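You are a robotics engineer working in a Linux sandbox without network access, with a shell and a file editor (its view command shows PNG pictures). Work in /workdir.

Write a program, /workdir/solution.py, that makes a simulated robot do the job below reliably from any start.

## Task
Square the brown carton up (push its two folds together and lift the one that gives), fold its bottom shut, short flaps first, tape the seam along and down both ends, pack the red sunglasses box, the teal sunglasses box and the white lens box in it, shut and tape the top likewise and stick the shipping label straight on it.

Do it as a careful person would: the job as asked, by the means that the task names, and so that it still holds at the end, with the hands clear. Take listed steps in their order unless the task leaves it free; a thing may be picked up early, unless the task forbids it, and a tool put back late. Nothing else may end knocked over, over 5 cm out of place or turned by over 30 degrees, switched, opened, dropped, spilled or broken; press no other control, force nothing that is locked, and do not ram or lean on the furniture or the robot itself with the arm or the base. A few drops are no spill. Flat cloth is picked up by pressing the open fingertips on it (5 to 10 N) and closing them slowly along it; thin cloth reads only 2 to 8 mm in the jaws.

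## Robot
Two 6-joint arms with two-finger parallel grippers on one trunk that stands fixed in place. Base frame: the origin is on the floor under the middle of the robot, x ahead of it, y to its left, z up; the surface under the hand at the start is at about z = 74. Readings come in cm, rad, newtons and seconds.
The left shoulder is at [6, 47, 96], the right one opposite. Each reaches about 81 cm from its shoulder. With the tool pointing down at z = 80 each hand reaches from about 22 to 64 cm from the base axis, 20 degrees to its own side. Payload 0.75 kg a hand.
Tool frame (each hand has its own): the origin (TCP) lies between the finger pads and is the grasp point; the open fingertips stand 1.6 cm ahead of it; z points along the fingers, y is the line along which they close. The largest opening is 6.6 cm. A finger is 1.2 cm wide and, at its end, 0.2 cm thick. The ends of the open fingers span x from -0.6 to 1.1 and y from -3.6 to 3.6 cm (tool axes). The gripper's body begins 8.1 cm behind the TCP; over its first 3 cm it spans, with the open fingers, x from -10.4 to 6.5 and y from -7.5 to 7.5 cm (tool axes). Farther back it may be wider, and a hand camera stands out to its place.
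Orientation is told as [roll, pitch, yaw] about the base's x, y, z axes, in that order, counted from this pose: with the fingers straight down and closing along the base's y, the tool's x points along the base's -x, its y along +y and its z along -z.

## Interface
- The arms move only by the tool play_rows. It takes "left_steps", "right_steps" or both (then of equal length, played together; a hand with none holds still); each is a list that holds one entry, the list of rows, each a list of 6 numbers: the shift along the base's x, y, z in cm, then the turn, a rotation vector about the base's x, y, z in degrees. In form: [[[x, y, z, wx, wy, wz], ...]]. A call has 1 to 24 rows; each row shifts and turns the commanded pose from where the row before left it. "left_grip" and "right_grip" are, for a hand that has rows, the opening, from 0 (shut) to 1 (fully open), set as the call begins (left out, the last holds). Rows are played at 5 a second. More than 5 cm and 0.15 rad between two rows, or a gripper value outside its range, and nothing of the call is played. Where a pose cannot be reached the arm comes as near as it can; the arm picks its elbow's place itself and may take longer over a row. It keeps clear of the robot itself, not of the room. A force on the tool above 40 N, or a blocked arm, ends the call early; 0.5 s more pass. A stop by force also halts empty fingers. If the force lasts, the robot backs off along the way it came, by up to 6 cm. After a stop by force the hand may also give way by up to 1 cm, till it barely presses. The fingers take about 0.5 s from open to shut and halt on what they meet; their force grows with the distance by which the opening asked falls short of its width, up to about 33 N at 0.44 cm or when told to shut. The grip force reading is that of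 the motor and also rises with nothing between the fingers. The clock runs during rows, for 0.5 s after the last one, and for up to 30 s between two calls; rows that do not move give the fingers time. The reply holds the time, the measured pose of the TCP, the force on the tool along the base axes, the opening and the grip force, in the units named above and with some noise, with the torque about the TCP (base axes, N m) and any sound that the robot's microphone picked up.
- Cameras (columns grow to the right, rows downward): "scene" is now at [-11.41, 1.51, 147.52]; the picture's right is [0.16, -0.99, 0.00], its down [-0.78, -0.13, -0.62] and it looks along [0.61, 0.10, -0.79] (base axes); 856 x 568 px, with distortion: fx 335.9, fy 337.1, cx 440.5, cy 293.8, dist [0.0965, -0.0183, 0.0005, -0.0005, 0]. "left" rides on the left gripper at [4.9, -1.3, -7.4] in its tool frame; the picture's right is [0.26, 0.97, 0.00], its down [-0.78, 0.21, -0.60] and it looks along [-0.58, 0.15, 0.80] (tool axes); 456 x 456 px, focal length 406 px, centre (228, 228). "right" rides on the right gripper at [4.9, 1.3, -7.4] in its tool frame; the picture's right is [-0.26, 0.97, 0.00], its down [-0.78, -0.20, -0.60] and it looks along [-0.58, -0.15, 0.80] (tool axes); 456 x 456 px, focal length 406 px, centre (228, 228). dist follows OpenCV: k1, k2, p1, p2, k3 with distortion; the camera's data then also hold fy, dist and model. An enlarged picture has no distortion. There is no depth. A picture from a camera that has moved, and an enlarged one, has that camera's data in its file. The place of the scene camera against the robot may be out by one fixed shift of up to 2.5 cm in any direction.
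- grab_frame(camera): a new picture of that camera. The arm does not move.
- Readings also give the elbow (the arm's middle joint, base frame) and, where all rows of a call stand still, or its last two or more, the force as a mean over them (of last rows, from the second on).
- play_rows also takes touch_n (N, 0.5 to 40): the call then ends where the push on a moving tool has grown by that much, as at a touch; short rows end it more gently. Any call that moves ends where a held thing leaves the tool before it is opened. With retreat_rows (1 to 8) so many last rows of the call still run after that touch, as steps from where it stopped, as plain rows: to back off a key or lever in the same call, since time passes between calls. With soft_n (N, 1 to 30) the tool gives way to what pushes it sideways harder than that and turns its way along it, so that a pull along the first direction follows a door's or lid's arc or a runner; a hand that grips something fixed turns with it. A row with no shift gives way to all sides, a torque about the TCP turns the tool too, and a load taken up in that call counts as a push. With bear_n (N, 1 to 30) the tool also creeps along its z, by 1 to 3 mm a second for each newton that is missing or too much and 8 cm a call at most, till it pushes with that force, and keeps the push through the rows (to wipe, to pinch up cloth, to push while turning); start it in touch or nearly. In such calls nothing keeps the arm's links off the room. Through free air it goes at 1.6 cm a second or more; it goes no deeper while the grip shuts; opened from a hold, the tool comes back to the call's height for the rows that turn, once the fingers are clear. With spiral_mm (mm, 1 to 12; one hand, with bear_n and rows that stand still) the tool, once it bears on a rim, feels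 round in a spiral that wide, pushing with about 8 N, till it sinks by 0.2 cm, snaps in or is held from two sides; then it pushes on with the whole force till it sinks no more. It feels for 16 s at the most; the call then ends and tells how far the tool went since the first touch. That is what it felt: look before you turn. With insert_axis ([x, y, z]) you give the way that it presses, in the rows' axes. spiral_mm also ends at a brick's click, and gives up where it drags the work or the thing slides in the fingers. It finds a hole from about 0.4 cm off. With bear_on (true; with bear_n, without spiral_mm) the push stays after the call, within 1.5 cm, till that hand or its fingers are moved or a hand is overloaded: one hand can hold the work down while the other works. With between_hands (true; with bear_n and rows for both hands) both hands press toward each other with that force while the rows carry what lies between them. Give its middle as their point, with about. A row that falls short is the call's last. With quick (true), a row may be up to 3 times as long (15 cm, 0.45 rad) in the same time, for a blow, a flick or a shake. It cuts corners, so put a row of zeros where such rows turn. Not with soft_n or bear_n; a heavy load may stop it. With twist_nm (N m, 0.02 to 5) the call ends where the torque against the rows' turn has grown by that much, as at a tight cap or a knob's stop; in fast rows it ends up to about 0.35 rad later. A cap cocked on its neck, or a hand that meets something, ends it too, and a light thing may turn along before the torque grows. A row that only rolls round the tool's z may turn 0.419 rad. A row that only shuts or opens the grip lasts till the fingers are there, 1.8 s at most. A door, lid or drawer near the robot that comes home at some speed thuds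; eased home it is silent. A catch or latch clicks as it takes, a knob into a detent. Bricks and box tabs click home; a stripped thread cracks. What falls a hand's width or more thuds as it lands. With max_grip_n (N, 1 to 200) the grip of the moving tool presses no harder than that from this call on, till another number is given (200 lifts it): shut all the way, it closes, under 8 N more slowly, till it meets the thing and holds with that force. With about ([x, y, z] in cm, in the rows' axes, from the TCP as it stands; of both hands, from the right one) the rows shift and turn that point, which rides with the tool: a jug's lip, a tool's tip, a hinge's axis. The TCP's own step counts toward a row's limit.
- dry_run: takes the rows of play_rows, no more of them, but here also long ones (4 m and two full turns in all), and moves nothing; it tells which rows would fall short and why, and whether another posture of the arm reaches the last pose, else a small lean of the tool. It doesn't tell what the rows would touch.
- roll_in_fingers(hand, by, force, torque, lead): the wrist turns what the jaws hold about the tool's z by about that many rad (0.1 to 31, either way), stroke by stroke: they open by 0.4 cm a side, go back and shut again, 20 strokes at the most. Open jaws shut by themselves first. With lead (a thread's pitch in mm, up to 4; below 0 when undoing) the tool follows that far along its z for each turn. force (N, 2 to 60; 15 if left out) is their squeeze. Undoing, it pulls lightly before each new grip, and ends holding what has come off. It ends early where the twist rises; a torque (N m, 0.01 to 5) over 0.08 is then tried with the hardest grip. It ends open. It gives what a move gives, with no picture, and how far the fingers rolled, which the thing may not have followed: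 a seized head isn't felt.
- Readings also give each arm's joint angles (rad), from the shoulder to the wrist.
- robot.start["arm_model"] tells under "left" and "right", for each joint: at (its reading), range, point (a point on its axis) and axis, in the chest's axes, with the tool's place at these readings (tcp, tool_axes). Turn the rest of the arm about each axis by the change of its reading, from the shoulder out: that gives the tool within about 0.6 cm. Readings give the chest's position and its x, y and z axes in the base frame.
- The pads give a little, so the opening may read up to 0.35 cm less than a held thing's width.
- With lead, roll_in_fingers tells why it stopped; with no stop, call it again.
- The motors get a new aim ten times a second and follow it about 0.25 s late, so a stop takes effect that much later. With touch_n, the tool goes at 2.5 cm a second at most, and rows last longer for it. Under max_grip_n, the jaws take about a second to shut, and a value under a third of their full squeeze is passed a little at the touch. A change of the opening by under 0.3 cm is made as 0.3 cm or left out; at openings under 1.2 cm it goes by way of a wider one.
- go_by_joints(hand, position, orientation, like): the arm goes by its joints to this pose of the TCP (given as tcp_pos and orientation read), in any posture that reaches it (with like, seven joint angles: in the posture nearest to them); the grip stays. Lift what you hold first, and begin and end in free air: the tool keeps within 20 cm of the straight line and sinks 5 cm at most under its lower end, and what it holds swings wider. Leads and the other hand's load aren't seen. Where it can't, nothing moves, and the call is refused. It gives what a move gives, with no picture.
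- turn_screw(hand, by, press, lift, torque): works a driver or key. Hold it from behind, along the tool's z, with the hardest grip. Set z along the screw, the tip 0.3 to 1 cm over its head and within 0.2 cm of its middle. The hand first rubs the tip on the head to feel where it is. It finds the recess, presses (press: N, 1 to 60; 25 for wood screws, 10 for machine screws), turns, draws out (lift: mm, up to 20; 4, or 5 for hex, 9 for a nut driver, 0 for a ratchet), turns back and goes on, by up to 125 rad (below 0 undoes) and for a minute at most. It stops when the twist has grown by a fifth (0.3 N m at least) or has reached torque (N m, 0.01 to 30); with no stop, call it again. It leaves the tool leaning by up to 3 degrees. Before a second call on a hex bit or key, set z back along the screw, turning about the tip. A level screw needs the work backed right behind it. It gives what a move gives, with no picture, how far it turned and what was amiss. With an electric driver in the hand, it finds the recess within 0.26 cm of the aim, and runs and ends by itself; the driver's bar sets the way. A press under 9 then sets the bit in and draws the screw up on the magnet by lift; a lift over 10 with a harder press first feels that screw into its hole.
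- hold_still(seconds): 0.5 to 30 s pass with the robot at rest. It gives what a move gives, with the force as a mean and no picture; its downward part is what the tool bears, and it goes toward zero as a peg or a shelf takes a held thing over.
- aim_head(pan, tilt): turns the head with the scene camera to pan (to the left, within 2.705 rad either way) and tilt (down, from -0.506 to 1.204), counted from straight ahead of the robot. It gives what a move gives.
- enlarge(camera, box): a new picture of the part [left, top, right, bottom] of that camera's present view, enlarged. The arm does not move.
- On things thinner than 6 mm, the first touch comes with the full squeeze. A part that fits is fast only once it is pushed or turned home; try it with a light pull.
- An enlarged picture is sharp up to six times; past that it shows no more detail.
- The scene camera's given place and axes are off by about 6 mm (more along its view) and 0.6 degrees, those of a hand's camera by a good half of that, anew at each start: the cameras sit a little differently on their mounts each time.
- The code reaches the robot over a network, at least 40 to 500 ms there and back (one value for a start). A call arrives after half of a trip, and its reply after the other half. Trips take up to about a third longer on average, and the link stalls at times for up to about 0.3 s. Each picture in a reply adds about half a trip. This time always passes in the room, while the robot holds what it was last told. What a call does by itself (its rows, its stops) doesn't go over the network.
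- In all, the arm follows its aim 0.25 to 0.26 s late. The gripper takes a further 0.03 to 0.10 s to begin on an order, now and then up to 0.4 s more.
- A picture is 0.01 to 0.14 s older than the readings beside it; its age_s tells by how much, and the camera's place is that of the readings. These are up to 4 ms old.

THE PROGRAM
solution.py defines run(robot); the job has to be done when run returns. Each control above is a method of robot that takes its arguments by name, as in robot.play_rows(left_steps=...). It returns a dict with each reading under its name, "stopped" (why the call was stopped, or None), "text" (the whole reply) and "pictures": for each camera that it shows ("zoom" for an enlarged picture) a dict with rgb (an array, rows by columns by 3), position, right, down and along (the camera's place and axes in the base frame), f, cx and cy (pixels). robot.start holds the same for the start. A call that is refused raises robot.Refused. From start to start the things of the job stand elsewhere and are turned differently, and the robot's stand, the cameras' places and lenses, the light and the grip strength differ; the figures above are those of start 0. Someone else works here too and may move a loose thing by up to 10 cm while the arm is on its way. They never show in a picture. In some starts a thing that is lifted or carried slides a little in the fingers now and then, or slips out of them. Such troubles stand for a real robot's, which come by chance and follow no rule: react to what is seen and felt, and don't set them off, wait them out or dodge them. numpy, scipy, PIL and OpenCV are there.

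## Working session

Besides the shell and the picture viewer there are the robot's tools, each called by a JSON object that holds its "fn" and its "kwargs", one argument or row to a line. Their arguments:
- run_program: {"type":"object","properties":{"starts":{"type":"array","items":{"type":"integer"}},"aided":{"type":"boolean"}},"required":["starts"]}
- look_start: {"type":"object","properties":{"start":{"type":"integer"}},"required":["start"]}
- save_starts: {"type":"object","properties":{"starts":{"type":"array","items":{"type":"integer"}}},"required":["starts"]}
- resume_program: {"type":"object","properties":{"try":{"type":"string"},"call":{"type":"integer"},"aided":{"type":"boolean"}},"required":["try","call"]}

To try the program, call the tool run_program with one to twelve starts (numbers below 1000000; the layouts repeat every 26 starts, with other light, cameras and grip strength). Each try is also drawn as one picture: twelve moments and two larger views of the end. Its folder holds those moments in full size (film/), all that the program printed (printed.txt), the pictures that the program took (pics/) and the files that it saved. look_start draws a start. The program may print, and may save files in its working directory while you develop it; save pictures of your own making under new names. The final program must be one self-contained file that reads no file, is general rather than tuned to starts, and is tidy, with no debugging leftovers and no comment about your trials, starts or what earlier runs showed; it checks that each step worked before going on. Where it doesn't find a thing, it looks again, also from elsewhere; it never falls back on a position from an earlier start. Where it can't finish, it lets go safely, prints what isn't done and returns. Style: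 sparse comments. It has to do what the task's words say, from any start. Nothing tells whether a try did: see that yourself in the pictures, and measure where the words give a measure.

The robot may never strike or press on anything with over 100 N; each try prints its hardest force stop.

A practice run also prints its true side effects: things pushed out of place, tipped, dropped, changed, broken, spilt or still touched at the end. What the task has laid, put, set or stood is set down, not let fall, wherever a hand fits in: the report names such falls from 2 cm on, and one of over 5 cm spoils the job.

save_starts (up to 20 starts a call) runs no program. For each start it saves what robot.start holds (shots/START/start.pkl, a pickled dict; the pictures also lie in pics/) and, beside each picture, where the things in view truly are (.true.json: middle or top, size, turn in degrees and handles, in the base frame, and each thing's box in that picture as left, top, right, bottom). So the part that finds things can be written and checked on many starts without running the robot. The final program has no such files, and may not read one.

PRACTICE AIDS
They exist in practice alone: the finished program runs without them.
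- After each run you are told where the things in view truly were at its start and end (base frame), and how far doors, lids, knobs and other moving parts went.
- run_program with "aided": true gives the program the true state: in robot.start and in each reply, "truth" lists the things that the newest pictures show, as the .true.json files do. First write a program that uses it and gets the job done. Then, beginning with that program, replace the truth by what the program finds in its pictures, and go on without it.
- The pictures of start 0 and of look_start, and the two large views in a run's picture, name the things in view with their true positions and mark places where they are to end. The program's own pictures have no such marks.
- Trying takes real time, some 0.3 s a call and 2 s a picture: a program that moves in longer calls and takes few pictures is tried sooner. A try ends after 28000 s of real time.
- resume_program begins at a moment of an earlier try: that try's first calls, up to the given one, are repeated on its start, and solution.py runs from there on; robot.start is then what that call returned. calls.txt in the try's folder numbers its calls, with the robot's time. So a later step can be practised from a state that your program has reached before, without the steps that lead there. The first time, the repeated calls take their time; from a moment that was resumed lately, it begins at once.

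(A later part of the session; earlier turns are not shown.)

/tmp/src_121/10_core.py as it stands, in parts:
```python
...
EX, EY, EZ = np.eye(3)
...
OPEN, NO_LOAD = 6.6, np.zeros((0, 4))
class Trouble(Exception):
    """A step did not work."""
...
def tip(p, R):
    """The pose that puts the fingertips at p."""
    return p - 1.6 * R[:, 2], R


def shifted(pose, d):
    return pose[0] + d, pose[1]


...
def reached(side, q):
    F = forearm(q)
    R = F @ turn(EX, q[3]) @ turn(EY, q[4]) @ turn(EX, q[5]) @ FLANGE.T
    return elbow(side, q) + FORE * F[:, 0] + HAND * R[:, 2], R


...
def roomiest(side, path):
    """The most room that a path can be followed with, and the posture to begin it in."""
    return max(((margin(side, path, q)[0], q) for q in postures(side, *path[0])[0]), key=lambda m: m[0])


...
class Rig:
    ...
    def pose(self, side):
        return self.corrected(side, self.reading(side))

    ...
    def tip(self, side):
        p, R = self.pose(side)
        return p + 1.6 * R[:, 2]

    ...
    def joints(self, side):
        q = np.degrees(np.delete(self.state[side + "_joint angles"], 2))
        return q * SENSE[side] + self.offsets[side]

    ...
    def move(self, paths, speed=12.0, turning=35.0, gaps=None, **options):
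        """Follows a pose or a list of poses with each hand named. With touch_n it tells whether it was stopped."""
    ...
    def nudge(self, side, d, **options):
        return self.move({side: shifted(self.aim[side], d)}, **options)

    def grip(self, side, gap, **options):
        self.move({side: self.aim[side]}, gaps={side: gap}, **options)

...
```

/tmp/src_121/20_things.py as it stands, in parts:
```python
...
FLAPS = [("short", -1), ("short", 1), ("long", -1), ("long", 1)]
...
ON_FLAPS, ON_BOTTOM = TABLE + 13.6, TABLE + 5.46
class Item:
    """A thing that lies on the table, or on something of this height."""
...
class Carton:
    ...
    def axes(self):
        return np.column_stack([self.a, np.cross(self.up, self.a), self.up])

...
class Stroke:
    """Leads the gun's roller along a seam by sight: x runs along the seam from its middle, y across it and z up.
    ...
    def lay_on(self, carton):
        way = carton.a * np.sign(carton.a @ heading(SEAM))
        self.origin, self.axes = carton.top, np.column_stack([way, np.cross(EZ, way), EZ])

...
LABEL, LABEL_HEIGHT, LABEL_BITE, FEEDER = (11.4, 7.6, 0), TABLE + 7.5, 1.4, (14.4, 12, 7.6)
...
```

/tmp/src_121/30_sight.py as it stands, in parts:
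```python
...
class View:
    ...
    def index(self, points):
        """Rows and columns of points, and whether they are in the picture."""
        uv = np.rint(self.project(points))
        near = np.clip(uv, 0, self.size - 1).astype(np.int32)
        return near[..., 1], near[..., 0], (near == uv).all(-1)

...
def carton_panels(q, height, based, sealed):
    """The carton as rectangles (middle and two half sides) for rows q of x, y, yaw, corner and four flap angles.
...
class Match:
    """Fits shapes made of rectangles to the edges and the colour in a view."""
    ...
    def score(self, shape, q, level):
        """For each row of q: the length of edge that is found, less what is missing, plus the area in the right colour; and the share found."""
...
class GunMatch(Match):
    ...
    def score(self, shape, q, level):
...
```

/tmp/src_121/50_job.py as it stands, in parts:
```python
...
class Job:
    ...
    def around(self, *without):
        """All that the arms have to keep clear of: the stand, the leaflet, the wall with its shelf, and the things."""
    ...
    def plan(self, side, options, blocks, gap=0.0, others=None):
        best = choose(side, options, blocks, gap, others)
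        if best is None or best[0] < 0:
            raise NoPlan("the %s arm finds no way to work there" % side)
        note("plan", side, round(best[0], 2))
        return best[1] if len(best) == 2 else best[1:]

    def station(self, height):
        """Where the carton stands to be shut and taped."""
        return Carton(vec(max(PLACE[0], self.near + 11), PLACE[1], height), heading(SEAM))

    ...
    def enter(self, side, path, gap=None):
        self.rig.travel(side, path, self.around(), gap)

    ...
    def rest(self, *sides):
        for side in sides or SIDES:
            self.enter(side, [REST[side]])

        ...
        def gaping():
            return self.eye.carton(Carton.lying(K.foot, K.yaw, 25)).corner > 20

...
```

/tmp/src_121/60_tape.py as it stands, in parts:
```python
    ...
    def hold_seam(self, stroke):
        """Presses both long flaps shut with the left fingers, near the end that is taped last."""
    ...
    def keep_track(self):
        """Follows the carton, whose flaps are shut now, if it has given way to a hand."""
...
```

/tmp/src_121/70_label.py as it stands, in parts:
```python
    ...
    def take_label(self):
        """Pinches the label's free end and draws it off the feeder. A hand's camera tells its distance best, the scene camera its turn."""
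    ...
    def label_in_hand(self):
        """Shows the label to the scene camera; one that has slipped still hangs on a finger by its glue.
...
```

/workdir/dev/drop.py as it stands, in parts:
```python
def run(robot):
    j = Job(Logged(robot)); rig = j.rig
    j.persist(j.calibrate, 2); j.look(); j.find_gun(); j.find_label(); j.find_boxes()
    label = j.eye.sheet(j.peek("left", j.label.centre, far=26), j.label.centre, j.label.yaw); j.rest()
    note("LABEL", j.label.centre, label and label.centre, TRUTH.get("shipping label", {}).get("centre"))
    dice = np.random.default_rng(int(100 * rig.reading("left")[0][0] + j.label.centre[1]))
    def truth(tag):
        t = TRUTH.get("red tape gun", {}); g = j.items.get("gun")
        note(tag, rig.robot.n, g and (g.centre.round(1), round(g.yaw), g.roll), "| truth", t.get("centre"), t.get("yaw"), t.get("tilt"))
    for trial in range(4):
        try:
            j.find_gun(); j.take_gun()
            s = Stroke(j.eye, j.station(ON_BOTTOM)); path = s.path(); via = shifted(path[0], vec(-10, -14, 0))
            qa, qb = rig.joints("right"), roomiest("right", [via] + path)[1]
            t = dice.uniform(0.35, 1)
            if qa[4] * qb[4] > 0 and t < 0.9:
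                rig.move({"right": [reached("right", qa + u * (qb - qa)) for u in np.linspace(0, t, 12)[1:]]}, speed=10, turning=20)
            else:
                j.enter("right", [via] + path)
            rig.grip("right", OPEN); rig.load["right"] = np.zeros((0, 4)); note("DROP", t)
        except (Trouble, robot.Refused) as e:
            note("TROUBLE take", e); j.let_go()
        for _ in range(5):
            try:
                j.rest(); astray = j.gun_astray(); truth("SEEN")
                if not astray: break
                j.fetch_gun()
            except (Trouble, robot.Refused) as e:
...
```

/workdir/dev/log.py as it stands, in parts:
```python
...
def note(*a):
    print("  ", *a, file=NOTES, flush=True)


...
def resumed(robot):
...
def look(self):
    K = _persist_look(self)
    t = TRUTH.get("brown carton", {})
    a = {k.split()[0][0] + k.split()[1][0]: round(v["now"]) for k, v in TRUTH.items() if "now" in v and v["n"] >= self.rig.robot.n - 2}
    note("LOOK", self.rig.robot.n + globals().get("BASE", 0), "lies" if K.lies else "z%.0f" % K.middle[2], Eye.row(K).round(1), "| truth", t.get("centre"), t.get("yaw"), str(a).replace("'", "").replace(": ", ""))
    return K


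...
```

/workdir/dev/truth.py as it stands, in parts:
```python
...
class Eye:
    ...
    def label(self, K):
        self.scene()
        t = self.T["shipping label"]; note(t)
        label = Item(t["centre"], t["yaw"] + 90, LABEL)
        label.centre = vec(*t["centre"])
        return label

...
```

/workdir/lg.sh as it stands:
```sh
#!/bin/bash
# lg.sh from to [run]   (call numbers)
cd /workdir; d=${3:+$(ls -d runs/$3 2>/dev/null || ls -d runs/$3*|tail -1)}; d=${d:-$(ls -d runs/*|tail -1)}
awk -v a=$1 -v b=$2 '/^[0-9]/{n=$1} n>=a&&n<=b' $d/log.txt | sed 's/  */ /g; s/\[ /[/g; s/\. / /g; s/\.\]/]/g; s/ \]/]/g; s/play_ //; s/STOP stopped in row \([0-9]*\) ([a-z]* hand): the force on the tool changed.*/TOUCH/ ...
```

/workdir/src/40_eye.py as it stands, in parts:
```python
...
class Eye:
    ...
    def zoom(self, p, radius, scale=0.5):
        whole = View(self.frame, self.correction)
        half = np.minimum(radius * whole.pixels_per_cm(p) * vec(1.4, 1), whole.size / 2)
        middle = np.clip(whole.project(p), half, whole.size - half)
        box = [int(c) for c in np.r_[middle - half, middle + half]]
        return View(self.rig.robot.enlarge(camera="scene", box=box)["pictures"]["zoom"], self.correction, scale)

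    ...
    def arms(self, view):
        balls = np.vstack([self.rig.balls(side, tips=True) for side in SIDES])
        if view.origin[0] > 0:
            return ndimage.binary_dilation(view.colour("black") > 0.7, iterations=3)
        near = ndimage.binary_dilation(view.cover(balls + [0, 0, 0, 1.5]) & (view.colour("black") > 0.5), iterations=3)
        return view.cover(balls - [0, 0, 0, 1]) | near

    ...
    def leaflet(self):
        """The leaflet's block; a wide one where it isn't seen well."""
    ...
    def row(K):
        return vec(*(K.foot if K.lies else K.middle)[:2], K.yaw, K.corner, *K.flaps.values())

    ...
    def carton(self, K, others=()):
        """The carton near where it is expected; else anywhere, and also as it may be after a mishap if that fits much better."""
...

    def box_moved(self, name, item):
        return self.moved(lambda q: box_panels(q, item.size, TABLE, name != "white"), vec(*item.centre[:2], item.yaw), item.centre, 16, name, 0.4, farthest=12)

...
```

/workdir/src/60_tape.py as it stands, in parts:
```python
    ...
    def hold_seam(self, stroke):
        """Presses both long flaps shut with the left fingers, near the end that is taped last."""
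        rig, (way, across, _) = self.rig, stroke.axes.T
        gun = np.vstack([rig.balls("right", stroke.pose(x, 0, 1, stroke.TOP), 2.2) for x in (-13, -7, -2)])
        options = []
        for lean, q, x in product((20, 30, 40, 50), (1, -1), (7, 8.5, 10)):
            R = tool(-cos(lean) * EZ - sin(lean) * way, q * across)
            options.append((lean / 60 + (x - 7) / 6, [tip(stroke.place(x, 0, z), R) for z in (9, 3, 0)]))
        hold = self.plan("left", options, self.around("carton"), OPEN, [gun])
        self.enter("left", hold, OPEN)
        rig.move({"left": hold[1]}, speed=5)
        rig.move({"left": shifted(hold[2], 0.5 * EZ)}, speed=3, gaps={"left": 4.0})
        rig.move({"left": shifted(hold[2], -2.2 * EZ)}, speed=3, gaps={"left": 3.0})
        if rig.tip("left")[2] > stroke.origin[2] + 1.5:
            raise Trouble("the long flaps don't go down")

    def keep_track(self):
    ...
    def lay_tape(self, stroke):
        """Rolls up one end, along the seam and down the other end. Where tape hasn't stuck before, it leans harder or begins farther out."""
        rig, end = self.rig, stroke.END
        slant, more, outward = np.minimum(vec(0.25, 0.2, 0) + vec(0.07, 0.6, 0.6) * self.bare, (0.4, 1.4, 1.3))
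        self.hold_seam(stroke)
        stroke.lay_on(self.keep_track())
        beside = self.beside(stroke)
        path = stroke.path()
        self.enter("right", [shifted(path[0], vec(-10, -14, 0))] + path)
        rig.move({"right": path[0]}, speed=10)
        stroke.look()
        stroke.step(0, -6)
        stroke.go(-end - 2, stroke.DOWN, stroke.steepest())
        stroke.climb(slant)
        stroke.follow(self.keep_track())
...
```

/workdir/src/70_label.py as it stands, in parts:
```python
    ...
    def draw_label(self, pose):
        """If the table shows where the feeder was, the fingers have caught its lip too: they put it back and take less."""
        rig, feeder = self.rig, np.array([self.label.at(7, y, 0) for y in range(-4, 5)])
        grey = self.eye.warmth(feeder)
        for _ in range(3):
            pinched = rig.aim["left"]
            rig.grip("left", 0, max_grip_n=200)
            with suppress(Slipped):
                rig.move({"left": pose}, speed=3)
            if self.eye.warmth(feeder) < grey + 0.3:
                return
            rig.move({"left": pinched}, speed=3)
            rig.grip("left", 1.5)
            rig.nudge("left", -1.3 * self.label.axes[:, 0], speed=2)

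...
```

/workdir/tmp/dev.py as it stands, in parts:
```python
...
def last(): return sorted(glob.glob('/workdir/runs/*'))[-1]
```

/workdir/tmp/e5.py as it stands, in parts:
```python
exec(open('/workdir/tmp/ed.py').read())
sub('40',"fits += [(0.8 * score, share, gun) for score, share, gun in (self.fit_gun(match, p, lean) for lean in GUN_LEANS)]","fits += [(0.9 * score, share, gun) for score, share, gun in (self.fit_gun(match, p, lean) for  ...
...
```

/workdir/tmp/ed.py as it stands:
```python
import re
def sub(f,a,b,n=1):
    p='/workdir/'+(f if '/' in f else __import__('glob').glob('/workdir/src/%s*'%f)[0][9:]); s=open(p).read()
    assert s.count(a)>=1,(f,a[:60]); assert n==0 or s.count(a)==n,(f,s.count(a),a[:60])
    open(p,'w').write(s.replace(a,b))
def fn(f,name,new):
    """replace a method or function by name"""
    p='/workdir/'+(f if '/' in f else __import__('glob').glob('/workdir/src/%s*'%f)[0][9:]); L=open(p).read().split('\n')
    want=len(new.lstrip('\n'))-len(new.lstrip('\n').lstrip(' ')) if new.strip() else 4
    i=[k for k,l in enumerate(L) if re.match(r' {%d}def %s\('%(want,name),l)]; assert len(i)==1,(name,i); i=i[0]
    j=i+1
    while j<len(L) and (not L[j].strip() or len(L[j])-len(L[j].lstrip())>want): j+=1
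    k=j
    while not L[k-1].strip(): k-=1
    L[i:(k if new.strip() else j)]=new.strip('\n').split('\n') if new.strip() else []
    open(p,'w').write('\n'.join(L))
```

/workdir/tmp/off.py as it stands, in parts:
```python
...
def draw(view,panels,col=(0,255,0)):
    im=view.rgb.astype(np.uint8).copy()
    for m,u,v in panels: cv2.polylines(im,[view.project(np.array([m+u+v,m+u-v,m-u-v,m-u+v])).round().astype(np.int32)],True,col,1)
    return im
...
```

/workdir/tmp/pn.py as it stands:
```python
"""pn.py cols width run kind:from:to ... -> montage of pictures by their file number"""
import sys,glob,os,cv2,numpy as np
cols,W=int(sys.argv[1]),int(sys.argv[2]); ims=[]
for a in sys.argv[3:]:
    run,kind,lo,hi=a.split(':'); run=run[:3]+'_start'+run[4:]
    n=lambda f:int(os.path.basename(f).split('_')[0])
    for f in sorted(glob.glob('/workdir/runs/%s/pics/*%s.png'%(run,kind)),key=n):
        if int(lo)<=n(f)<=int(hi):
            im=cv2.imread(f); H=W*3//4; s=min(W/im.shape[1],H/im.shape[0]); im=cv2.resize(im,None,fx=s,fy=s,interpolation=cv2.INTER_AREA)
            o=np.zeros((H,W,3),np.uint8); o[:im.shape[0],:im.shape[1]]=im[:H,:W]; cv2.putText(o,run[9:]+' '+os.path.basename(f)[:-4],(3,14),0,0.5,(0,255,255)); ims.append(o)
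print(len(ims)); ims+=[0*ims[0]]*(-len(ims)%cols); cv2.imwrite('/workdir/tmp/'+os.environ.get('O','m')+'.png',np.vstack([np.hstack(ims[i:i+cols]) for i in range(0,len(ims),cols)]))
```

```bash
cd /workdir && cat > /tmp/e.py <<'EOF'
exec(open('/workdir/tmp/ed.py').read())
sub('60','''        """Presses both long flaps shut with the left fingers, near the end that is taped last."""''','''        """Presses both long flaps shut with the left fingers, near the end that is taped last. If one slips past, it tries to either side."""''')
sub('60','''        hold = self.plan("left", options, self.around("carton"), OPEN, [gun])
        self.enter("left", hold, OPEN)
        rig.move({"left": hold[1]}, speed=5)
        rig.move({"left": shifted(hold[2], 0.5 * EZ)}, speed=3, gaps={"left": 4.0})
        rig.move({"left": shifted(hold[2], -2.2 * EZ)}, speed=3, gaps={"left": 3.0})
        if rig.tip("left")[2] > stroke.origin[2] + 1.5:
            raise Trouble("the long flaps don't go down")
''','''        hold, taped = self.plan("left", options, self.around("carton"), OPEN, [gun]), self.carton.sealed
        self.enter("left", hold, OPEN)
        for aside in (0, -1, 1):
            down = shifted(hold[2], aside * across)
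            if aside:
                rig.nudge("left", 11 * EZ, speed=5)
                rig.move({"left": shifted(down, 9 * EZ)}, speed=2, gaps={"left": OPEN})
            for z, speed, gap in ((3, 5, OPEN), (0.5, 3, 4.0), (-2.2, 3, 3.0)):
                rig.move({"left": shifted(down, z * EZ)}, speed=speed, gaps={"left": gap})
            if rig.tip("left")[2] > stroke.origin[2] + 1.5:
                break
            stroke.lay_on(self.keep_track())
            if taped or not self.eye.gaping(self.carton):
                return
        rig.nudge("left", 9 * EZ, speed=5)
        raise Trouble("the long flaps don't go down")
''')
sub('60','''        self.hold_seam(stroke)
        stroke.lay_on(self.keep_track())
''','''        self.hold_seam(stroke)
''')
sub('40','''    def box_moved(self, name, item):''','''    def gaping(self, K):
        """Whether the edges of raised long flaps show better than those of shut ones."""
        view, gain = self.zoom(K.middle, 27), 0
        match = Match(view, K.middle, "brown", 0, self.arms(view))
        for flap in (-2, -1):
            rows = np.tile(self.row(K), (9, 1))
            rows[1:, flap] = np.arange(40, 62, 3)
            scores = match.score(lambda q: carton_panels(q, K.middle[2], K.based, False), rows, 1)[0]
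            gain += scores[1:].max() - scores[0]
            note("gaping", flap, gain)
        return gain > 3

    def box_moved(self, name, item):''')
EOF
python3 /tmp/e.py; cat dev/lab4.py; sed -n '/^def resumed/,$p' dev/log.py; cat b.sh; grep MARK runs/114_start100/notes.txt | tr -s ' \n' ' '
```

```text
VARIANTS = [(0.25, 0), (0.4, 0)]


def run(robot):
    global TWIST
    j = resumed(robot)
    rig = j.rig
    for more, TWIST in VARIANTS:
        K = j.look()
        stroke = Stroke(j.eye, K)
        j.find_gun(); j.take_gun()
        j.hold_seam(stroke)
        stroke.lay_on(j.keep_track())
        path, end = stroke.path(), stroke.END
        j.enter("right", [shifted(path[0], vec(-10, -14, 0))] + path)
        rig.move({"right": path[0]}, speed=10)
        stroke.look()
        stroke.step(0, -6)
        stroke.go(-end - 2, stroke.DOWN, stroke.steepest())
        stroke.climb(more)
        stroke.step(-3, 3)
        rig.move({"right": path[0]}, speed=10)
        j.return_gun()
        way, across, _ = stroke.axes.T
        e = Carton.LONG + Carton.BOARD
        view = j.peek("right", stroke.place(-e, 0, -2), unit(EZ - way), 24)
        got = j.eye.tape_on_wall(view, [stroke.place(-e, 0, -z) for z in (1.4, 3.1, 5, 7, 9)], across)
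        print("VARIANT", more, TWIST, got.astype(int), rig.robot.n)
        if got[:3].all():
            break
        rig.nudge("left", 8 * EZ, speed=6)
        j.carton.flaps = dict(zip(FLAPS, (86.0, 86.0, 55.0, 55.0)))
def resumed(robot):
    import pickle, base64
    global BASE
    def back(o):
        if isinstance(o, tuple) and len(o) == 3 and isinstance(o[0], str) and o[0] == "obj":
            x = object.__new__(globals()[o[1]]); x.__dict__.update(o[2]); return x
        return {k: back(v) for k, v in o.items()} if isinstance(o, dict) else type(o)(map(back, o)) if type(o) in (tuple, list) else o
    keep = pickle.loads(base64.b64decode(STATE))
    j = Job(Logged(robot))
    j.__dict__.update(back(keep["job"])); j.eye.__dict__.update(back(keep["eye"]))
    j.eye.scene()
    j.rig.order, j.rig.offsets, j.rig.lost, BASE = keep["order"], keep["offsets"], keep["lost"], keep["n"]
    j.rig.load = keep.get("load", j.rig.load); j.bare = np.resize(j.bare, 3)
    return j




def show(self, tag, p=None, r=24):
    if tag == "wall":
        s, was = p, p.hold
        free = s.at; s.hold = self.gun_held(was); A = s.axes.T @ self.rig.pose("right")[1] @ gun_in_hand(s.hold)[1]
        note("WALL", self.rig.robot.n, "aim", s.aim, "free", free, "true", s.at, "rise %.0f" % np.degrees(np.arctan2(-A[2, 0], -A[0, 0])), "axis", A[:, 2]); s.hold = was
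        return
    t = {k.replace(" flap", "").replace("bottom", "B").replace("top", "T"): round(v["now"]) for k, v in TRUTH.items() if "now" in v and v["n"] >= self.rig.robot.n - 3}
    if any(w in tag for w in SHOW):
        self.zoom(vec(42, -10, 85) if p is None else p, r)
        note("show", tag, self.rig.robot.n)


Eye.show, SHOW, TROUBLES, LAST = show, ("inside", "hanging", "before pinch", "clasp 3", "led"), 6, 99
_persist_look = Job.look


def look(self):
    K = _persist_look(self)
    t = TRUTH.get("brown carton", {})
    a = {k.split()[0][0] + k.split()[1][0]: round(v["now"]) for k, v in TRUTH.items() if "now" in v and v["n"] >= self.rig.robot.n - 2}
    note("LOOK", self.rig.robot.n + globals().get("BASE", 0), "lies" if K.lies else "z%.0f" % K.middle[2], Eye.row(K).round(1), "| truth", t.get("centre"), t.get("yaw"), str(a).replace("'", "").replace(": ", ""))
    return K


Job.look = look


def run(robot):
    import time
    j = resumed(robot) if "STATE" in globals() and robot.start["clock"] > 1 else Job(Logged(robot))
    steps, persist = j.steps()[getattr(j, "stage", 0):LAST + 1], j.persist
    Job.steps = lambda self: steps
    count = iter(range(getattr(j, "stage", 0), 99))

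    def staged(self, step, rounds):
        self.stage = next(count)
        return persist(step, rounds)
    Job.persist = staged
    print("UNDONE", j.work(), "cpu", round(time.process_time()))
#!/bin/bash
# b.sh [-r run mark] files...
cd /workdir
if [ "$1" = "-r" ]; then f=$(ls -d runs/$2*|tail -1)/mark_$3.pkl; shift 3; fi
cat src/[0-9]*.py $@ > solution.py
if [ -n "$f" ]; then echo "STATE = '$(base64 -w0 $f)'" >> solution.py; python3 -c "import pickle;print('resume','$f'.split('/')[1],pickle.load(open('$f','rb'))['n'])"; fi
python3 -m py_compile solution.py
 MARK calibrate 0 t=0 MARK prepare 81 t=186 MARK prepare 106 t=236 MARK prepare 134 t=288 MARK prepare 162 t=344 MARK prepare 186 t=386 MARK stand 199 t=397 MARK stand 261 t=576 MARK shut 266 t=590 MARK shut 285 t=642 MARK shut 299 t=683 MARK shut 315 t=740 MARK shut 338 t=817 MARK shut 360 t=881 MARK shut 376 t=939 MARK tape 382 t=957 MARK tape 407 t=1000 MARK tape 547 t=1278 MARK tidy 556 t=1299 MARK turn_over 562 t=1309 MARK turn_over 591 t=1369 MARK turn_over 610 t=1410 MARK fill 616 t=1419 MARK fill 634 t=1457 MARK fill 663 t=1531 MARK fill 695 t=1603 MARK fill 717 t=1650 MARK fill 748 t=1729 MARK shut 756 t=1749 MARK shut 774 t=1785 MARK shut 787 t=1827 MARK shut 803 t=1883 MARK shut 834 t=1984 MARK shut 855 t=2043 MARK shut 869 t=2092 MARK tape 873 t=2104 MARK tape 1011 t=2373 MARK tidy 1020 t=2393 MARK stick 1026 t=2403 MARK stick 1057 t=2474 MARK stick 1084 t=2524 MARK stick 1113 t=2586 
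```

```bash
cd /workdir && cat > dev/lab5.py <<'EOF'


def run(robot):
    j = resumed(robot); rig = j.rig
    j.leaflet = j.eye.leaflet()
    for off in (2.2, -2.2, 0):
        K = j.look()
        stroke = Stroke(j.eye, K)
        stroke.origin = stroke.origin + off * stroke.axes[:, 1]
        try:
            j.hold_seam(stroke)
            print("held", off, rig.robot.n)
            rig.nudge("left", 9 * EZ, speed=6)
        except Trouble as e:
            print("trouble", off, e)
        j.carton.flaps = dict(zip(FLAPS, (86.0, 86.0, 55.0, 55.0)))
EOF
python3 - <<'EOF'
s=open('/workdir/dev/drop.py').read()
a=s.index('    label = j.eye.sheet'); b=s.index('    dice =')
s=s[:a]+'''    flat, draw = j.carton, j.draw_label
    def deep(pose):
        rig.nudge("left", 1.7 * j.label.axes[:, 0], speed=2); j.eye.zoom(j.label.centre, 8); draw(pose); j.eye.zoom(j.label.centre, 12)
    j.draw_label = deep
    j.label_places = lambda: [Item(j.station(ON_BOTTOM).top, -45, LABEL, 84.9)]
    try:
        j.take_label(); note("HELD", j.label_in_hand())
    except Trouble as e:
        note("TROUBLE label", e)
    j.rest(); j.eye.zoom(j.label.centre, 12)
'''+s[b:]
a=s.index('            qa, qb'); b=s.index('            rig.grip("right", OPEN)')
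s=s[:a]+'''            away = [shifted(s.pose(x, 0, 9, rise), -aside * EY) for x, rise, aside in ((0, 70, 0), (-7, 90, 14))]
            qa, qb = rig.joints("right"), roomiest("right", away[::-1])[1]
            t = dice.uniform(0.3, 1.15)
            if qa[4] * qb[4] > 0 and t < 1:
                rig.move({"right": [reached("right", qa + u * (qb - qa)) for u in np.linspace(0, t, 12)[1:]]}, speed=10, turning=20)
            else:
                j.enter("right", away[::-1])
'''+s[b:]
s=s.replace("j.station(ON_BOTTOM)); path","j.station((ON_FLAPS, ON_BOTTOM)[trial % 2])); path").replace("range(4)","range(3)")
open('/workdir/dev/drop2.py','w').write(s)
EOF
./b.sh -r 114_start100 407 dev/log.py dev/lab5.py
```

```text
resume 114_start100 407
```

{"fn": "resume_program", "kwargs": {
  "try": "114_start100",
  "call": 407
}}

```text
start 100: the program ran to its end; ended at 1107 s after 40 calls; force stops 0; side effects: parcel back bottom is still touched; parcel front bottom is still touched; picture: runs/122_start100/film.png
truly, at the start (base frame, cm): brown carton middle [32.7, -15.1, 74.2], turned -69.0 degrees; red sunglasses box middle [36.8, 10.7, 76.1], turned -18.0 degrees; brown carton inside top [28.6, -16.7, 82.8], turned -69.0 degrees; teal sunglasses box middle [42.0, 25.7, 76.1], turned 149.0 degrees; white lens box middle [54.1, -0.4, 76.0], turned -12.0 degrees; shipping label middle [57.0, 18.9, 81.5], turned -71.0 degrees; brown carton left wall middle [31.5, -11.8, 74.9], turned to 2.0 degrees (shut 90.0, open 0.0); brown carton left bottom flap middle [23.1, -15.0, 74.9], turned to 0.0 degrees (shut 90.0, open 0.0); brown carton left top flap middle [39.9, -8.6, 74.9], turned to 0.0 degrees (shut 90.0, open 0.0); brown carton front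 bottom flap middle [24.0, -18.4, 74.2], turned to 0.0 degrees (shut 90.0, open 0.0); brown carton front top flap middle [41.5, -11.8, 74.2], turned to 0.0 degrees (shut 90.0, open 0.0); brown carton back wall middle [38.8, -31.0, 75.2], turned to 178.0 degrees (shut 90.0, open 0.0); brown carton back bottom flap middle [30.0, -34.3, 75.2], turned to 0.0 degrees (shut 90.0, open 0.0); brown carton back top flap middle [47.5, -27.7, 75.2], turned to 0.0 degrees (shut 90.0, open 0.0); label feeder middle [59.4, 19.7, 77.7], turned -71.0 degrees
truly, at the end (base frame, cm): brown carton middle [30.1, -21.8, 87.6], turned -46.0 degrees; red sunglasses box middle [26.1, 26.8, 76.1], turned -89.0 degrees; brown carton inside top [36.4, -15.8, 92.1], turned -46.0 degrees; teal sunglasses box middle [41.9, 25.6, 76.1], turned 149.0 degrees; white lens box middle [53.8, 31.6, 76.0], turned 1.0 degrees; shipping label middle [57.0, 18.9, 81.5], turned -71.0 degrees; brown carton left bottom flap middle [31.0, -10.2, 92.4], turned to 88.5 degrees (shut 90.0, open 0.0); brown carton front bottom flap middle [32.9, -19.1, 94.6], turned to 64.4 degrees (shut 90.0, open 0.0); brown carton back bottom flap middle [39.9, -12.6, 94.6], turned to 64.5 degrees (shut 90.0, open 0.0); brown carton left wall middle [28.0, -7.0, 87.6], turned to 89.4 degrees (shut 90.0, open 0.0); brown carton back wall middle [42.8, -9.9, 87.6], turned to 90.6 degrees (shut 90.0, open 0.0); brown carton right bottom flap middle [41.9, -21.5, 92.4], turned to 88.5 degrees (shut 90.0, open 0.0); brown carton left top flap middle [28.0, -7.0, 78.7], turned to -0.6 degrees (shut 90.0, open 0.0); brown carton front top flap middle [30.1, -21.7, 78.3], turned to 0.7 degrees (shut 90.0, open 0.0); brown carton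 back top flap middle [42.7, -10.0, 78.3], turned to 1.2 degrees (shut 90.0, open 0.0); brown carton right wall middle [44.8, -24.6, 87.6], turned to 89.4 degrees (shut 90.0, open 0.0)
truly, parts that move: brown carton left wall turns from 90 (shut) to 0 (open) degrees: 2 at the start, 2 to 130.2 on the way, 89.4 at the end; brown carton left bottom flap turns from 90 (shut) to 0 (open) degrees: 0 at the start, -14.8 to 126.5 on the way, 88.5 at the end; brown carton left top flap turns from 90 (shut) to 0 (open) degrees: 0 at the start, -0.6 to 0.3 on the way, -0.6 at the end; brown carton front bottom flap turns from 90 (shut) to 0 (open) degrees: 0 at the start, -5.5 to 90.3 on the way, 64.4 at the end; brown carton front top flap turns from 90 (shut) to 0 (open) degrees: 0 at the start, -4.5 to 3.1 on the way, 0.7 at the end; brown carton back wall turns from 90 (shut) to 0 (open) degrees: 178 at the start, 49.8 to 178 on the way, 90.6 at the end; brown carton back bottom flap turns from 90 (shut) to 0 (open) degrees: 0 at the start, -27.8 to 90.3 on the way, 64.5 at the end; brown carton back top flap turns from 90 (shut) to 0 (open) degrees: 0 at the start, -0.8 to 7 on the way, 1.2 at the end
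trouble 2.2 stopped in row 8 (left hand): the held thing left the tool; the commanded pose is now the measured one
trouble -2.2 the long flaps don't go down
held 0 39
```

```bash
cd /workdir && cut -c1-150 runs/122_start100/notes.txt; W=170 ./lg.sh 0 40 122 | grep -v enlar | grep "^[0-9]" | head -40; python3 tmp/pn.py 6 260 122.100:zoom:0:9999
```

```text
   leaflet [ 67.34 -31.98  -2.01] 0.31688017278225644
   carton 0.76
   LOOK 413 z88 [ 37.3 -16.4 -42.4  90.3  86.3  88.1  46.9  50.2] | truth None None {}
   plan left 2.0
   carton 0.76
   LOOK 426 z88 [ 38.1 -14.5 -43.5  89.2  81.7  87.1  43.2  52. ] | truth None None {}
   plan left 1.94
   carton 0.77
   LOOK 438 z88 [ 36.3 -15.8 -47.   89.4  84.2  87.1  51.   47.4] | truth None None {}
   plan left 2.0
   moved? brown [-0.18 -0.28 -0.04] 105 105
   gaping -2 -0.06311634061491134
   gaping -1 -14.267574217005915
1 grab_ {camera: scene} 
2 grab_ {camera: scene} 
3 L d[1.8 57.4 8.6] tip[26.7 52.1 108.1] F[2 1 1] g6.6 
4 L d[-0.1 -0 -2] tip[26.5 52.2 106] F[3 -1 2] g6.6 
5 R d[-24.6 -24.4 6.5] tip[27.2 -51.2 106.3] F[3 -0 2] g6.6 
7 L d[20 -29.4 0.3] tip[46.9 22.8 106.2] F[-3 1 -2] g6.6 
8 L d[-16.7 -34.9 -5] tip[30.7 -12.8 101] F[-2 7 -1] g6.6 
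9 {left_grip: 1.0} L d[0 -0 -6] tip[30.5 -12.9 95.3] F[-0 -2 3] g6.6 
10 {left_grip: 0.61} L d[0 -0 -2.5] tip[30.4 -13.4 94.7] F[-2 -1 14] g4.2 
11 {left_grip: 0.45} L d[0 -0 -2.7] tip[29.7 -14.3 95.1] F[-6 2 24] g3.4 
12 L d[-0 0 9] tip[30.4 -12.9 97.4] F[-0 3 -1] g3.0 STOP stopped in row 8 (left hand): the held thing left the tool
13 L d[-0 0 2.5] tip[30.4 -12.8 99.2] F[-1 2 -2] g3.0 
14 L d[15.9 42 10.8] tip[46.6 29.5 110.6] F[4 -2 1] g3.0 
15 L d[-19 22.3 -4] tip[26.7 52.2 107.6] F[2 -0 2] g3.0 
16 go_by {hand: left} L d[0 0 0] tip[26.6 52 106] F[2 0 2] g3.0 
17 R d[0.1 -0.2 0.4] tip[27.1 -51.4 106.3] F[1 -0 -0] g6.6 
18 go_by {hand: right} R d[0 0 0] tip[27.2 -51.4 106.3] F[1 0 -1] g6.6 
20 {left_grip: 1.0} L d[0 0 -0] tip[26.6 52.1 105.9] F[2 1 1] g6.6 
21 L d[19.1 -31.7 0] tip[46.1 20.5 105.8] F[-3 2 0] g6.6 
22 L d[-11.8 -27.6 -4.6] tip[34.5 -7.2 101] F[-2 6 -2] g6.6 
23 {left_grip: 1.0} L d[-0 -0 -6] tip[34.4 -7.6 95.3] F[1 -0 3] g6.5 
24 {left_grip: 0.61} L d[-0 -0 -2.5] tip[34.3 -8.1 94.8] F[-4 2 17] g4.2 
25 {left_grip: 0.45} L d[-0 -0 -2.7] tip[34.5 -8.5 94.9] F[-6 5 32] g4.0 
26 L d[0 0 9] tip[34.1 -7.5 98.3] F[-1 4 -2] g3.0 
27 L d[-0 -0 2.5] tip[34.2 -7.8 101.4] F[-3 5 -1] g3.0 
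28 L d[8 45.6 5.9] tip[42.4 38.1 106.7] F[3 -1 1] g3.0 
29 L d[-15.2 13.7 -1.6] tip[26.8 52 106] F[2 -0 1] g3.0 
30 R d[0 0 0] tip[27.2 -51.4 106.3] F[1 0 0] g6.6 
32 {left_grip: 1.0} L d[0 0 -0] tip[26.7 52 105.9] F[3 -0 0] g6.6 
33 L d[18.8 -30.5 -0.8] tip[45.5 21.9 105.1] F[-3 2 -1] g6.6 
34 L d[-14.7 -31.2 -4] tip[31.3 -10 101] F[-2 4 -1] g6.6 
35 {left_grip: 1.0} L d[0 -0 -6] tip[31.3 -10.3 96.2] F[0 -1 4] g6.6 
36 {left_grip: 0.61} L d[0 -0 -2.5] tip[31.4 -10.4 94.3] F[1 -2 7] g4.0 
37 {left_grip: 0.45} L d[0 -0 -2.7] tip[31.4 -10.8 93] F[-3 4 17] g2.9 
40 L d[-0 0 9] tip[31.3 -10.2 96.4] F[-1 -0 -1] g3.0 
5
```

```bash
cd /workdir && cat > /tmp/e.py <<'EOF'
exec(open('/workdir/tmp/ed.py').read())
s=open('/workdir/src/60_tape.py').read()
a=s.index('        for aside in (0, -1, 1):'); b=s.index('''        raise Trouble("the long flaps don't go down")''')
s=s[:a]+'''        for aside in (0, -1.2, 1.2):
            for z, speed, gap in ((9, 5, OPEN), (3, 5, OPEN), (0.5, 3, 4.0), (-2.2, 3, 3.0)):
                rig.move({"left": shifted(hold[2], aside * across + z * EZ)}, speed=speed, gaps={"left": gap})
            if rig.tip("left")[2] < stroke.origin[2] + 1.5:
                stroke.lay_on(self.keep_track())
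                if taped or not self.eye.gaping(self.carton):
                    return
            rig.nudge("left", 11 * EZ, speed=5, gaps={"left": OPEN})
'''+s[b:]
open('/workdir/src/60_tape.py','w').write(s)
EOF
python3 /tmp/e.py; sed -i 's/(2.2, -2.2, 0)/(2.2, -2.2, 1.2, -1.2)/' dev/lab5.py; ./b.sh -r 114_start100 407 dev/log.py dev/lab5.py
```

```text
resume 114_start100 407
```

{"fn": "resume_program", "kwargs": {
  "try": "114_start100",
  "call": 407
}}

```text
start 100: the program ran to its end; ended at 1176 s after 74 calls; force stops 0; side effects: none; picture: runs/123_start100/film.png
truly, at the start (base frame, cm): brown carton middle [32.7, -15.1, 74.2], turned -69.0 degrees; red sunglasses box middle [36.8, 10.7, 76.1], turned -18.0 degrees; brown carton inside top [28.6, -16.7, 82.8], turned -69.0 degrees; teal sunglasses box middle [42.0, 25.7, 76.1], turned 149.0 degrees; white lens box middle [54.1, -0.4, 76.0], turned -12.0 degrees; shipping label middle [57.0, 18.9, 81.5], turned -71.0 degrees; brown carton left wall middle [31.5, -11.8, 74.9], turned to 2.0 degrees (shut 90.0, open 0.0); brown carton left bottom flap middle [23.1, -15.0, 74.9], turned to 0.0 degrees (shut 90.0, open 0.0); brown carton left top flap middle [39.9, -8.6, 74.9], turned to 0.0 degrees (shut 90.0, open 0.0); brown carton front bottom flap middle [24.0, -18.4, 74.2], turned to 0.0 degrees (shut 90.0, open 0.0); brown carton front top flap middle [41.5, -11.8, 74.2], turned to 0.0 degrees (shut 90.0, open 0.0); brown carton back wall middle [38.8, -31.0, 75.2], turned to 178.0 degrees (shut 90.0, open 0.0); brown carton back bottom flap middle [30.0, -34.3, 75.2], turned to 0.0 degrees (shut 90.0, open 0.0); brown carton back top flap middle [47.5, -27.7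, 75.2], turned to 0.0 degrees (shut 90.0, open 0.0); label feeder middle [59.4, 19.7, 77.7], turned -71.0 degrees
truly, at the end (base frame, cm): brown carton middle [32.9, -20.6, 87.6], turned -39.0 degrees; red sunglasses box middle [26.1, 26.8, 76.1], turned -89.0 degrees; brown carton inside top [38.4, -13.9, 92.1], turned -39.0 degrees; teal sunglasses box middle [41.9, 25.6, 76.1], turned 149.0 degrees; white lens box middle [53.8, 31.6, 76.0], turned 1.0 degrees; shipping label middle [57.0, 18.9, 81.5], turned -71.0 degrees; brown carton left bottom flap middle [32.3, -9.0, 92.5], turned to 88.2 degrees (shut 90.0, open 0.0); brown carton back bottom flap middle [41.9, -10.0, 95.3], turned to 53.3 degrees (shut 90.0, open 0.0); brown carton front bottom flap middle [35.1, -17.9, 95.3], turned to 53.1 degrees (shut 90.0, open 0.0); brown carton left wall middle [29.0, -6.3, 87.6], turned to 89.0 degrees (shut 90.0, open 0.0); brown carton back wall middle [44.1, -7.3, 87.6], turned to 91.0 degrees (shut 90.0, open 0.0); brown carton right bottom flap middle [44.6, -18.9, 92.5], turned to 88.3 degrees (shut 90.0, open 0.0); brown carton left top flap middle [29.0, -6.2, 78.7], turned to -0.6 degrees (shut 90.0, open 0.0); brown carton right wall middle [47.9, -21.7, 87.6], turned to 89.0 degrees (shut 90.0, open 0.0); brown carton front top flap middle [32.9, -20.5, 78.3], turned to 1.5 degrees (shut 90.0, open 0.0); red tape gun middle [43.0, -59.0, 76.9], turned 4.0 degrees
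truly, parts that move: brown carton left wall turns from 90 (shut) to 0 (open) degrees: 2 at the start, 2 to 89.9 on the way, 89 at the end; brown carton left bottom flap turns from 90 (shut) to 0 (open) degrees: 0 at the start, 0 to 90 on the way, 88.2 at the end; brown carton left top flap turns from 90 (shut) to 0 (open) degrees: 0 at the start, -0.6 to 0 on the way, -0.6 at the end; brown carton front bottom flap turns from 90 (shut) to 0 (open) degrees: 0 at the start, 0 to 90.3 on the way, 53.1 at the end; brown carton front top flap turns from 90 (shut) to 0 (open) degrees: 0 at the start, -1.3 to 5.7 on the way, 1.5 at the end; brown carton back wall turns from 90 (shut) to 0 (open) degrees: 178 at the start, 90.1 to 178 on the way, 91 at the end; brown carton back bottom flap turns from 90 (shut) to 0 (open) degrees: 0 at the start, 0 to 90.3 on the way, 53.3 at the end; brown carton back top flap turns from 90 (shut) to 0 (open) degrees: 0 at the start, -1.3 to 1.8 on the way, 0.7 at the end
trouble 2.2 the long flaps don't go down
trouble -2.2 the long flaps don't go down
held 1.2 57
held -1.2 73
```

```bash
cd /workdir && cut -c1-110 runs/123_start100/notes.txt; W=170 ./lg.sh 0 140 123 | grep "0\.45\|STOP" | head -40; ./b.sh dev/log.py dev/drop2.py
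```

```text
   leaflet [ 67.47 -31.77  -2.49] 0.31456404355202516
   carton 0.75
   LOOK 413 z88 [ 37.4 -16.5 -42.   90.1  84.8  87.   48.4  50.9] | truth None None {}
   plan left 2.0
   moved? brown [ 0.35  1.8  -3.79] 68 68
   gaping -2 6.544303911489674
   gaping -1 22.52172490190601
   carton 0.73
   LOOK 436 z88 [ 39.4 -12.4 -48.9  86.9  87.1  85.3  52.2  54.5] | truth None None {}
   plan left 1.92
   carton 0.77
   LOOK 456 z88 [ 38.8 -13.7 -40.1  88.6  88.   87.4  50.9  52.7] | truth None None {}
   plan left 2.0
   moved? brown [-0.24 -0.28 -0.54] 95 95
   gaping -2 -2.2596608704367753
   gaping -1 -10.18100295648454
   carton 0.77
   LOOK 471 z88 [ 38.9 -13.5 -41.6  90.   85.5  86.2  53.2  53.5] | truth None None {}
   plan left 2.0
   moved? brown [-0.33 -0.32  0.31] 106 107
   gaping -2 -4.314406675862635
   gaping -1 -10.823817828806753
12 {left_grip: 0.45} L d[0 -0 -2.7] tip[29.5 -14.6 95] F[-5 -1 27] g3.5 
17 {left_grip: 0.45} L d[0 -0 -2.7] tip[30.5 -13.6 95.1] F[-6 1 27] g3.4 
22 {left_grip: 0.45} L d[0 -0 -2.7] tip[29.8 -14.4 93] F[-2 2 18] g3.1 
34 {left_grip: 0.45} L d[0 -0 -2.7] tip[35.8 -5 95.6] F[-9 8 29] g3.8 
39 {left_grip: 0.45} L d[0 -0 -2.7] tip[36.7 -4.2 95.5] F[-7 8 29] g3.8 
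44 {left_grip: 0.45} L d[0 -0 -2.7] tip[34.8 -5.8 95.7] F[-7 6 29] g3.8 
55 {left_grip: 0.45} L d[0 -0 -2.7] tip[32.5 -10.1 93] F[-3 3 18] g2.9 
71 {left_grip: 0.45} L d[0 -0 -2.7] tip[34.2 -8 92.9] F[-4 3 20] g3.0 
```

```bash
cd /workdir && ls -la /tmp/solution_121.py solution.py && diff -r /tmp/src_121 src; wc -l src/*.py; cat dev/drop2.py
```

```text
-rw-r--r-- 1 agent agent 146503 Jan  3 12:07 /tmp/solution_121.py
-rw-r--r-- 1 agent agent 157807 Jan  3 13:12 solution.py
diff -r /tmp/src_121/40_eye.py src/40_eye.py
349a350,361
>     def gaping(self, K):
>         """Whether the edges of raised long flaps show better than those of shut ones."""
>         view, gain = self.zoom(K.middle, 27), 0
>         match = Match(view, K.middle, "brown", 0, self.arms(view))
>         for flap in (-2, -1):
>             rows = np.tile(self.row(K), (9, 1))
>             rows[1:, flap] = np.arange(40, 62, 3)
>             scores = match.score(lambda q: carton_panels(q, K.middle[2], K.based, False), rows, 1)[0]
>             gain += scores[1:].max() - scores[0]
>             note("gaping", flap, gain)
>         return gain > 3
> 
diff -r /tmp/src_121/60_tape.py src/60_tape.py
129c129
<         """Presses both long flaps shut with the left fingers, near the end that is taped last."""
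---
>         """Presses both long flaps shut with the left fingers, near the end that is taped last. If one slips past, it tries to either side."""
136c136
<         hold = self.plan("left", options, self.around("carton"), OPEN, [gun])
---
>         hold, taped = self.plan("left", options, self.around("carton"), OPEN, [gun]), self.carton.sealed
138,142c138,146
<         rig.move({"left": hold[1]}, speed=5)
<         rig.move({"left": shifted(hold[2], 0.5 * EZ)}, speed=3, gaps={"left": 4.0})
<         rig.move({"left": shifted(hold[2], -2.2 * EZ)}, speed=3, gaps={"left": 3.0})
<         if rig.tip("left")[2] > stroke.origin[2] + 1.5:
<             raise Trouble("the long flaps don't go down")
---
>         for aside in (0, -1.2, 1.2):
>             for z, speed, gap in ((9, 5, OPEN), (3, 5, OPEN), (0.5, 3, 4.0), (-2.2, 3, 3.0)):
>                 rig.move({"left": shifted(hold[2], aside * across + z * EZ)}, speed=speed, gaps={"left": gap})
>             if rig.tip("left")[2] < stroke.origin[2] + 1.5:
>                 stroke.lay_on(self.keep_track())
>                 if taped or not self.eye.gaping(self.carton):
>                     return
>             rig.nudge("left", 11 * EZ, speed=5, gaps={"left": OPEN})
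>         raise Trouble("the long flaps don't go down")
168d171
<         stroke.lay_on(self.keep_track())
   485 src/10_core.py
   280 src/20_things.py
   273 src/30_sight.py
   384 src/40_eye.py
   733 src/50_job.py
   301 src/60_tape.py
   111 src/70_label.py
   303 src/80_run.py
   139 src/base.py
  3009 total


def run(robot):
    j = Job(Logged(robot)); rig = j.rig
    j.persist(j.calibrate, 2); j.look(); j.find_gun(); j.find_label(); j.find_boxes()
    flat, draw = j.carton, j.draw_label
    def deep(pose):
        rig.nudge("left", 1.7 * j.label.axes[:, 0], speed=2); j.eye.zoom(j.label.centre, 8); draw(pose); j.eye.zoom(j.label.centre, 12)
    j.draw_label = deep
    j.label_places = lambda: [Item(j.station(ON_BOTTOM).top, -45, LABEL, 84.9)]
    try:
        j.take_label(); note("HELD", j.label_in_hand())
    except Trouble as e:
        note("TROUBLE label", e)
    j.rest(); j.eye.zoom(j.label.centre, 12)
    dice = np.random.default_rng(int(100 * rig.reading("left")[0][0] + j.label.centre[1]))
    def truth(tag):
        t = TRUTH.get("red tape gun", {}); g = j.items.get("gun")
        note(tag, rig.robot.n, g and (g.centre.round(1), round(g.yaw), g.roll), "| truth", t.get("centre"), t.get("yaw"), t.get("tilt"))
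    for trial in range(3):
        try:
            j.find_gun(); j.take_gun()
            s = Stroke(j.eye, j.station((ON_FLAPS, ON_BOTTOM)[trial % 2])); path = s.path(); via = shifted(path[0], vec(-10, -14, 0))
            away = [shifted(s.pose(x, 0, 9, rise), -aside * EY) for x, rise, aside in ((0, 70, 0), (-7, 90, 14))]
            qa, qb = rig.joints("right"), roomiest("right", away[::-1])[1]
            t = dice.uniform(0.3, 1.15)
            if qa[4] * qb[4] > 0 and t < 1:
                rig.move({"right": [reached("right", qa + u * (qb - qa)) for u in np.linspace(0, t, 12)[1:]]}, speed=10, turning=20)
            else:
                j.enter("right", away[::-1])
            rig.grip("right", OPEN); rig.load["right"] = np.zeros((0, 4)); note("DROP", t)
        except (Trouble, robot.Refused) as e:
            note("TROUBLE take", e); j.let_go()
        for _ in range(5):
            try:
                j.rest(); astray = j.gun_astray(); truth("SEEN")
                if not astray: break
                j.fetch_gun()
            except (Trouble, robot.Refused) as e:
                note("TROUBLE", rig.robot.n, e); j.let_go()
                if isinstance(e, NoWay) or "seen" in str(e): return
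        else:
            return
```

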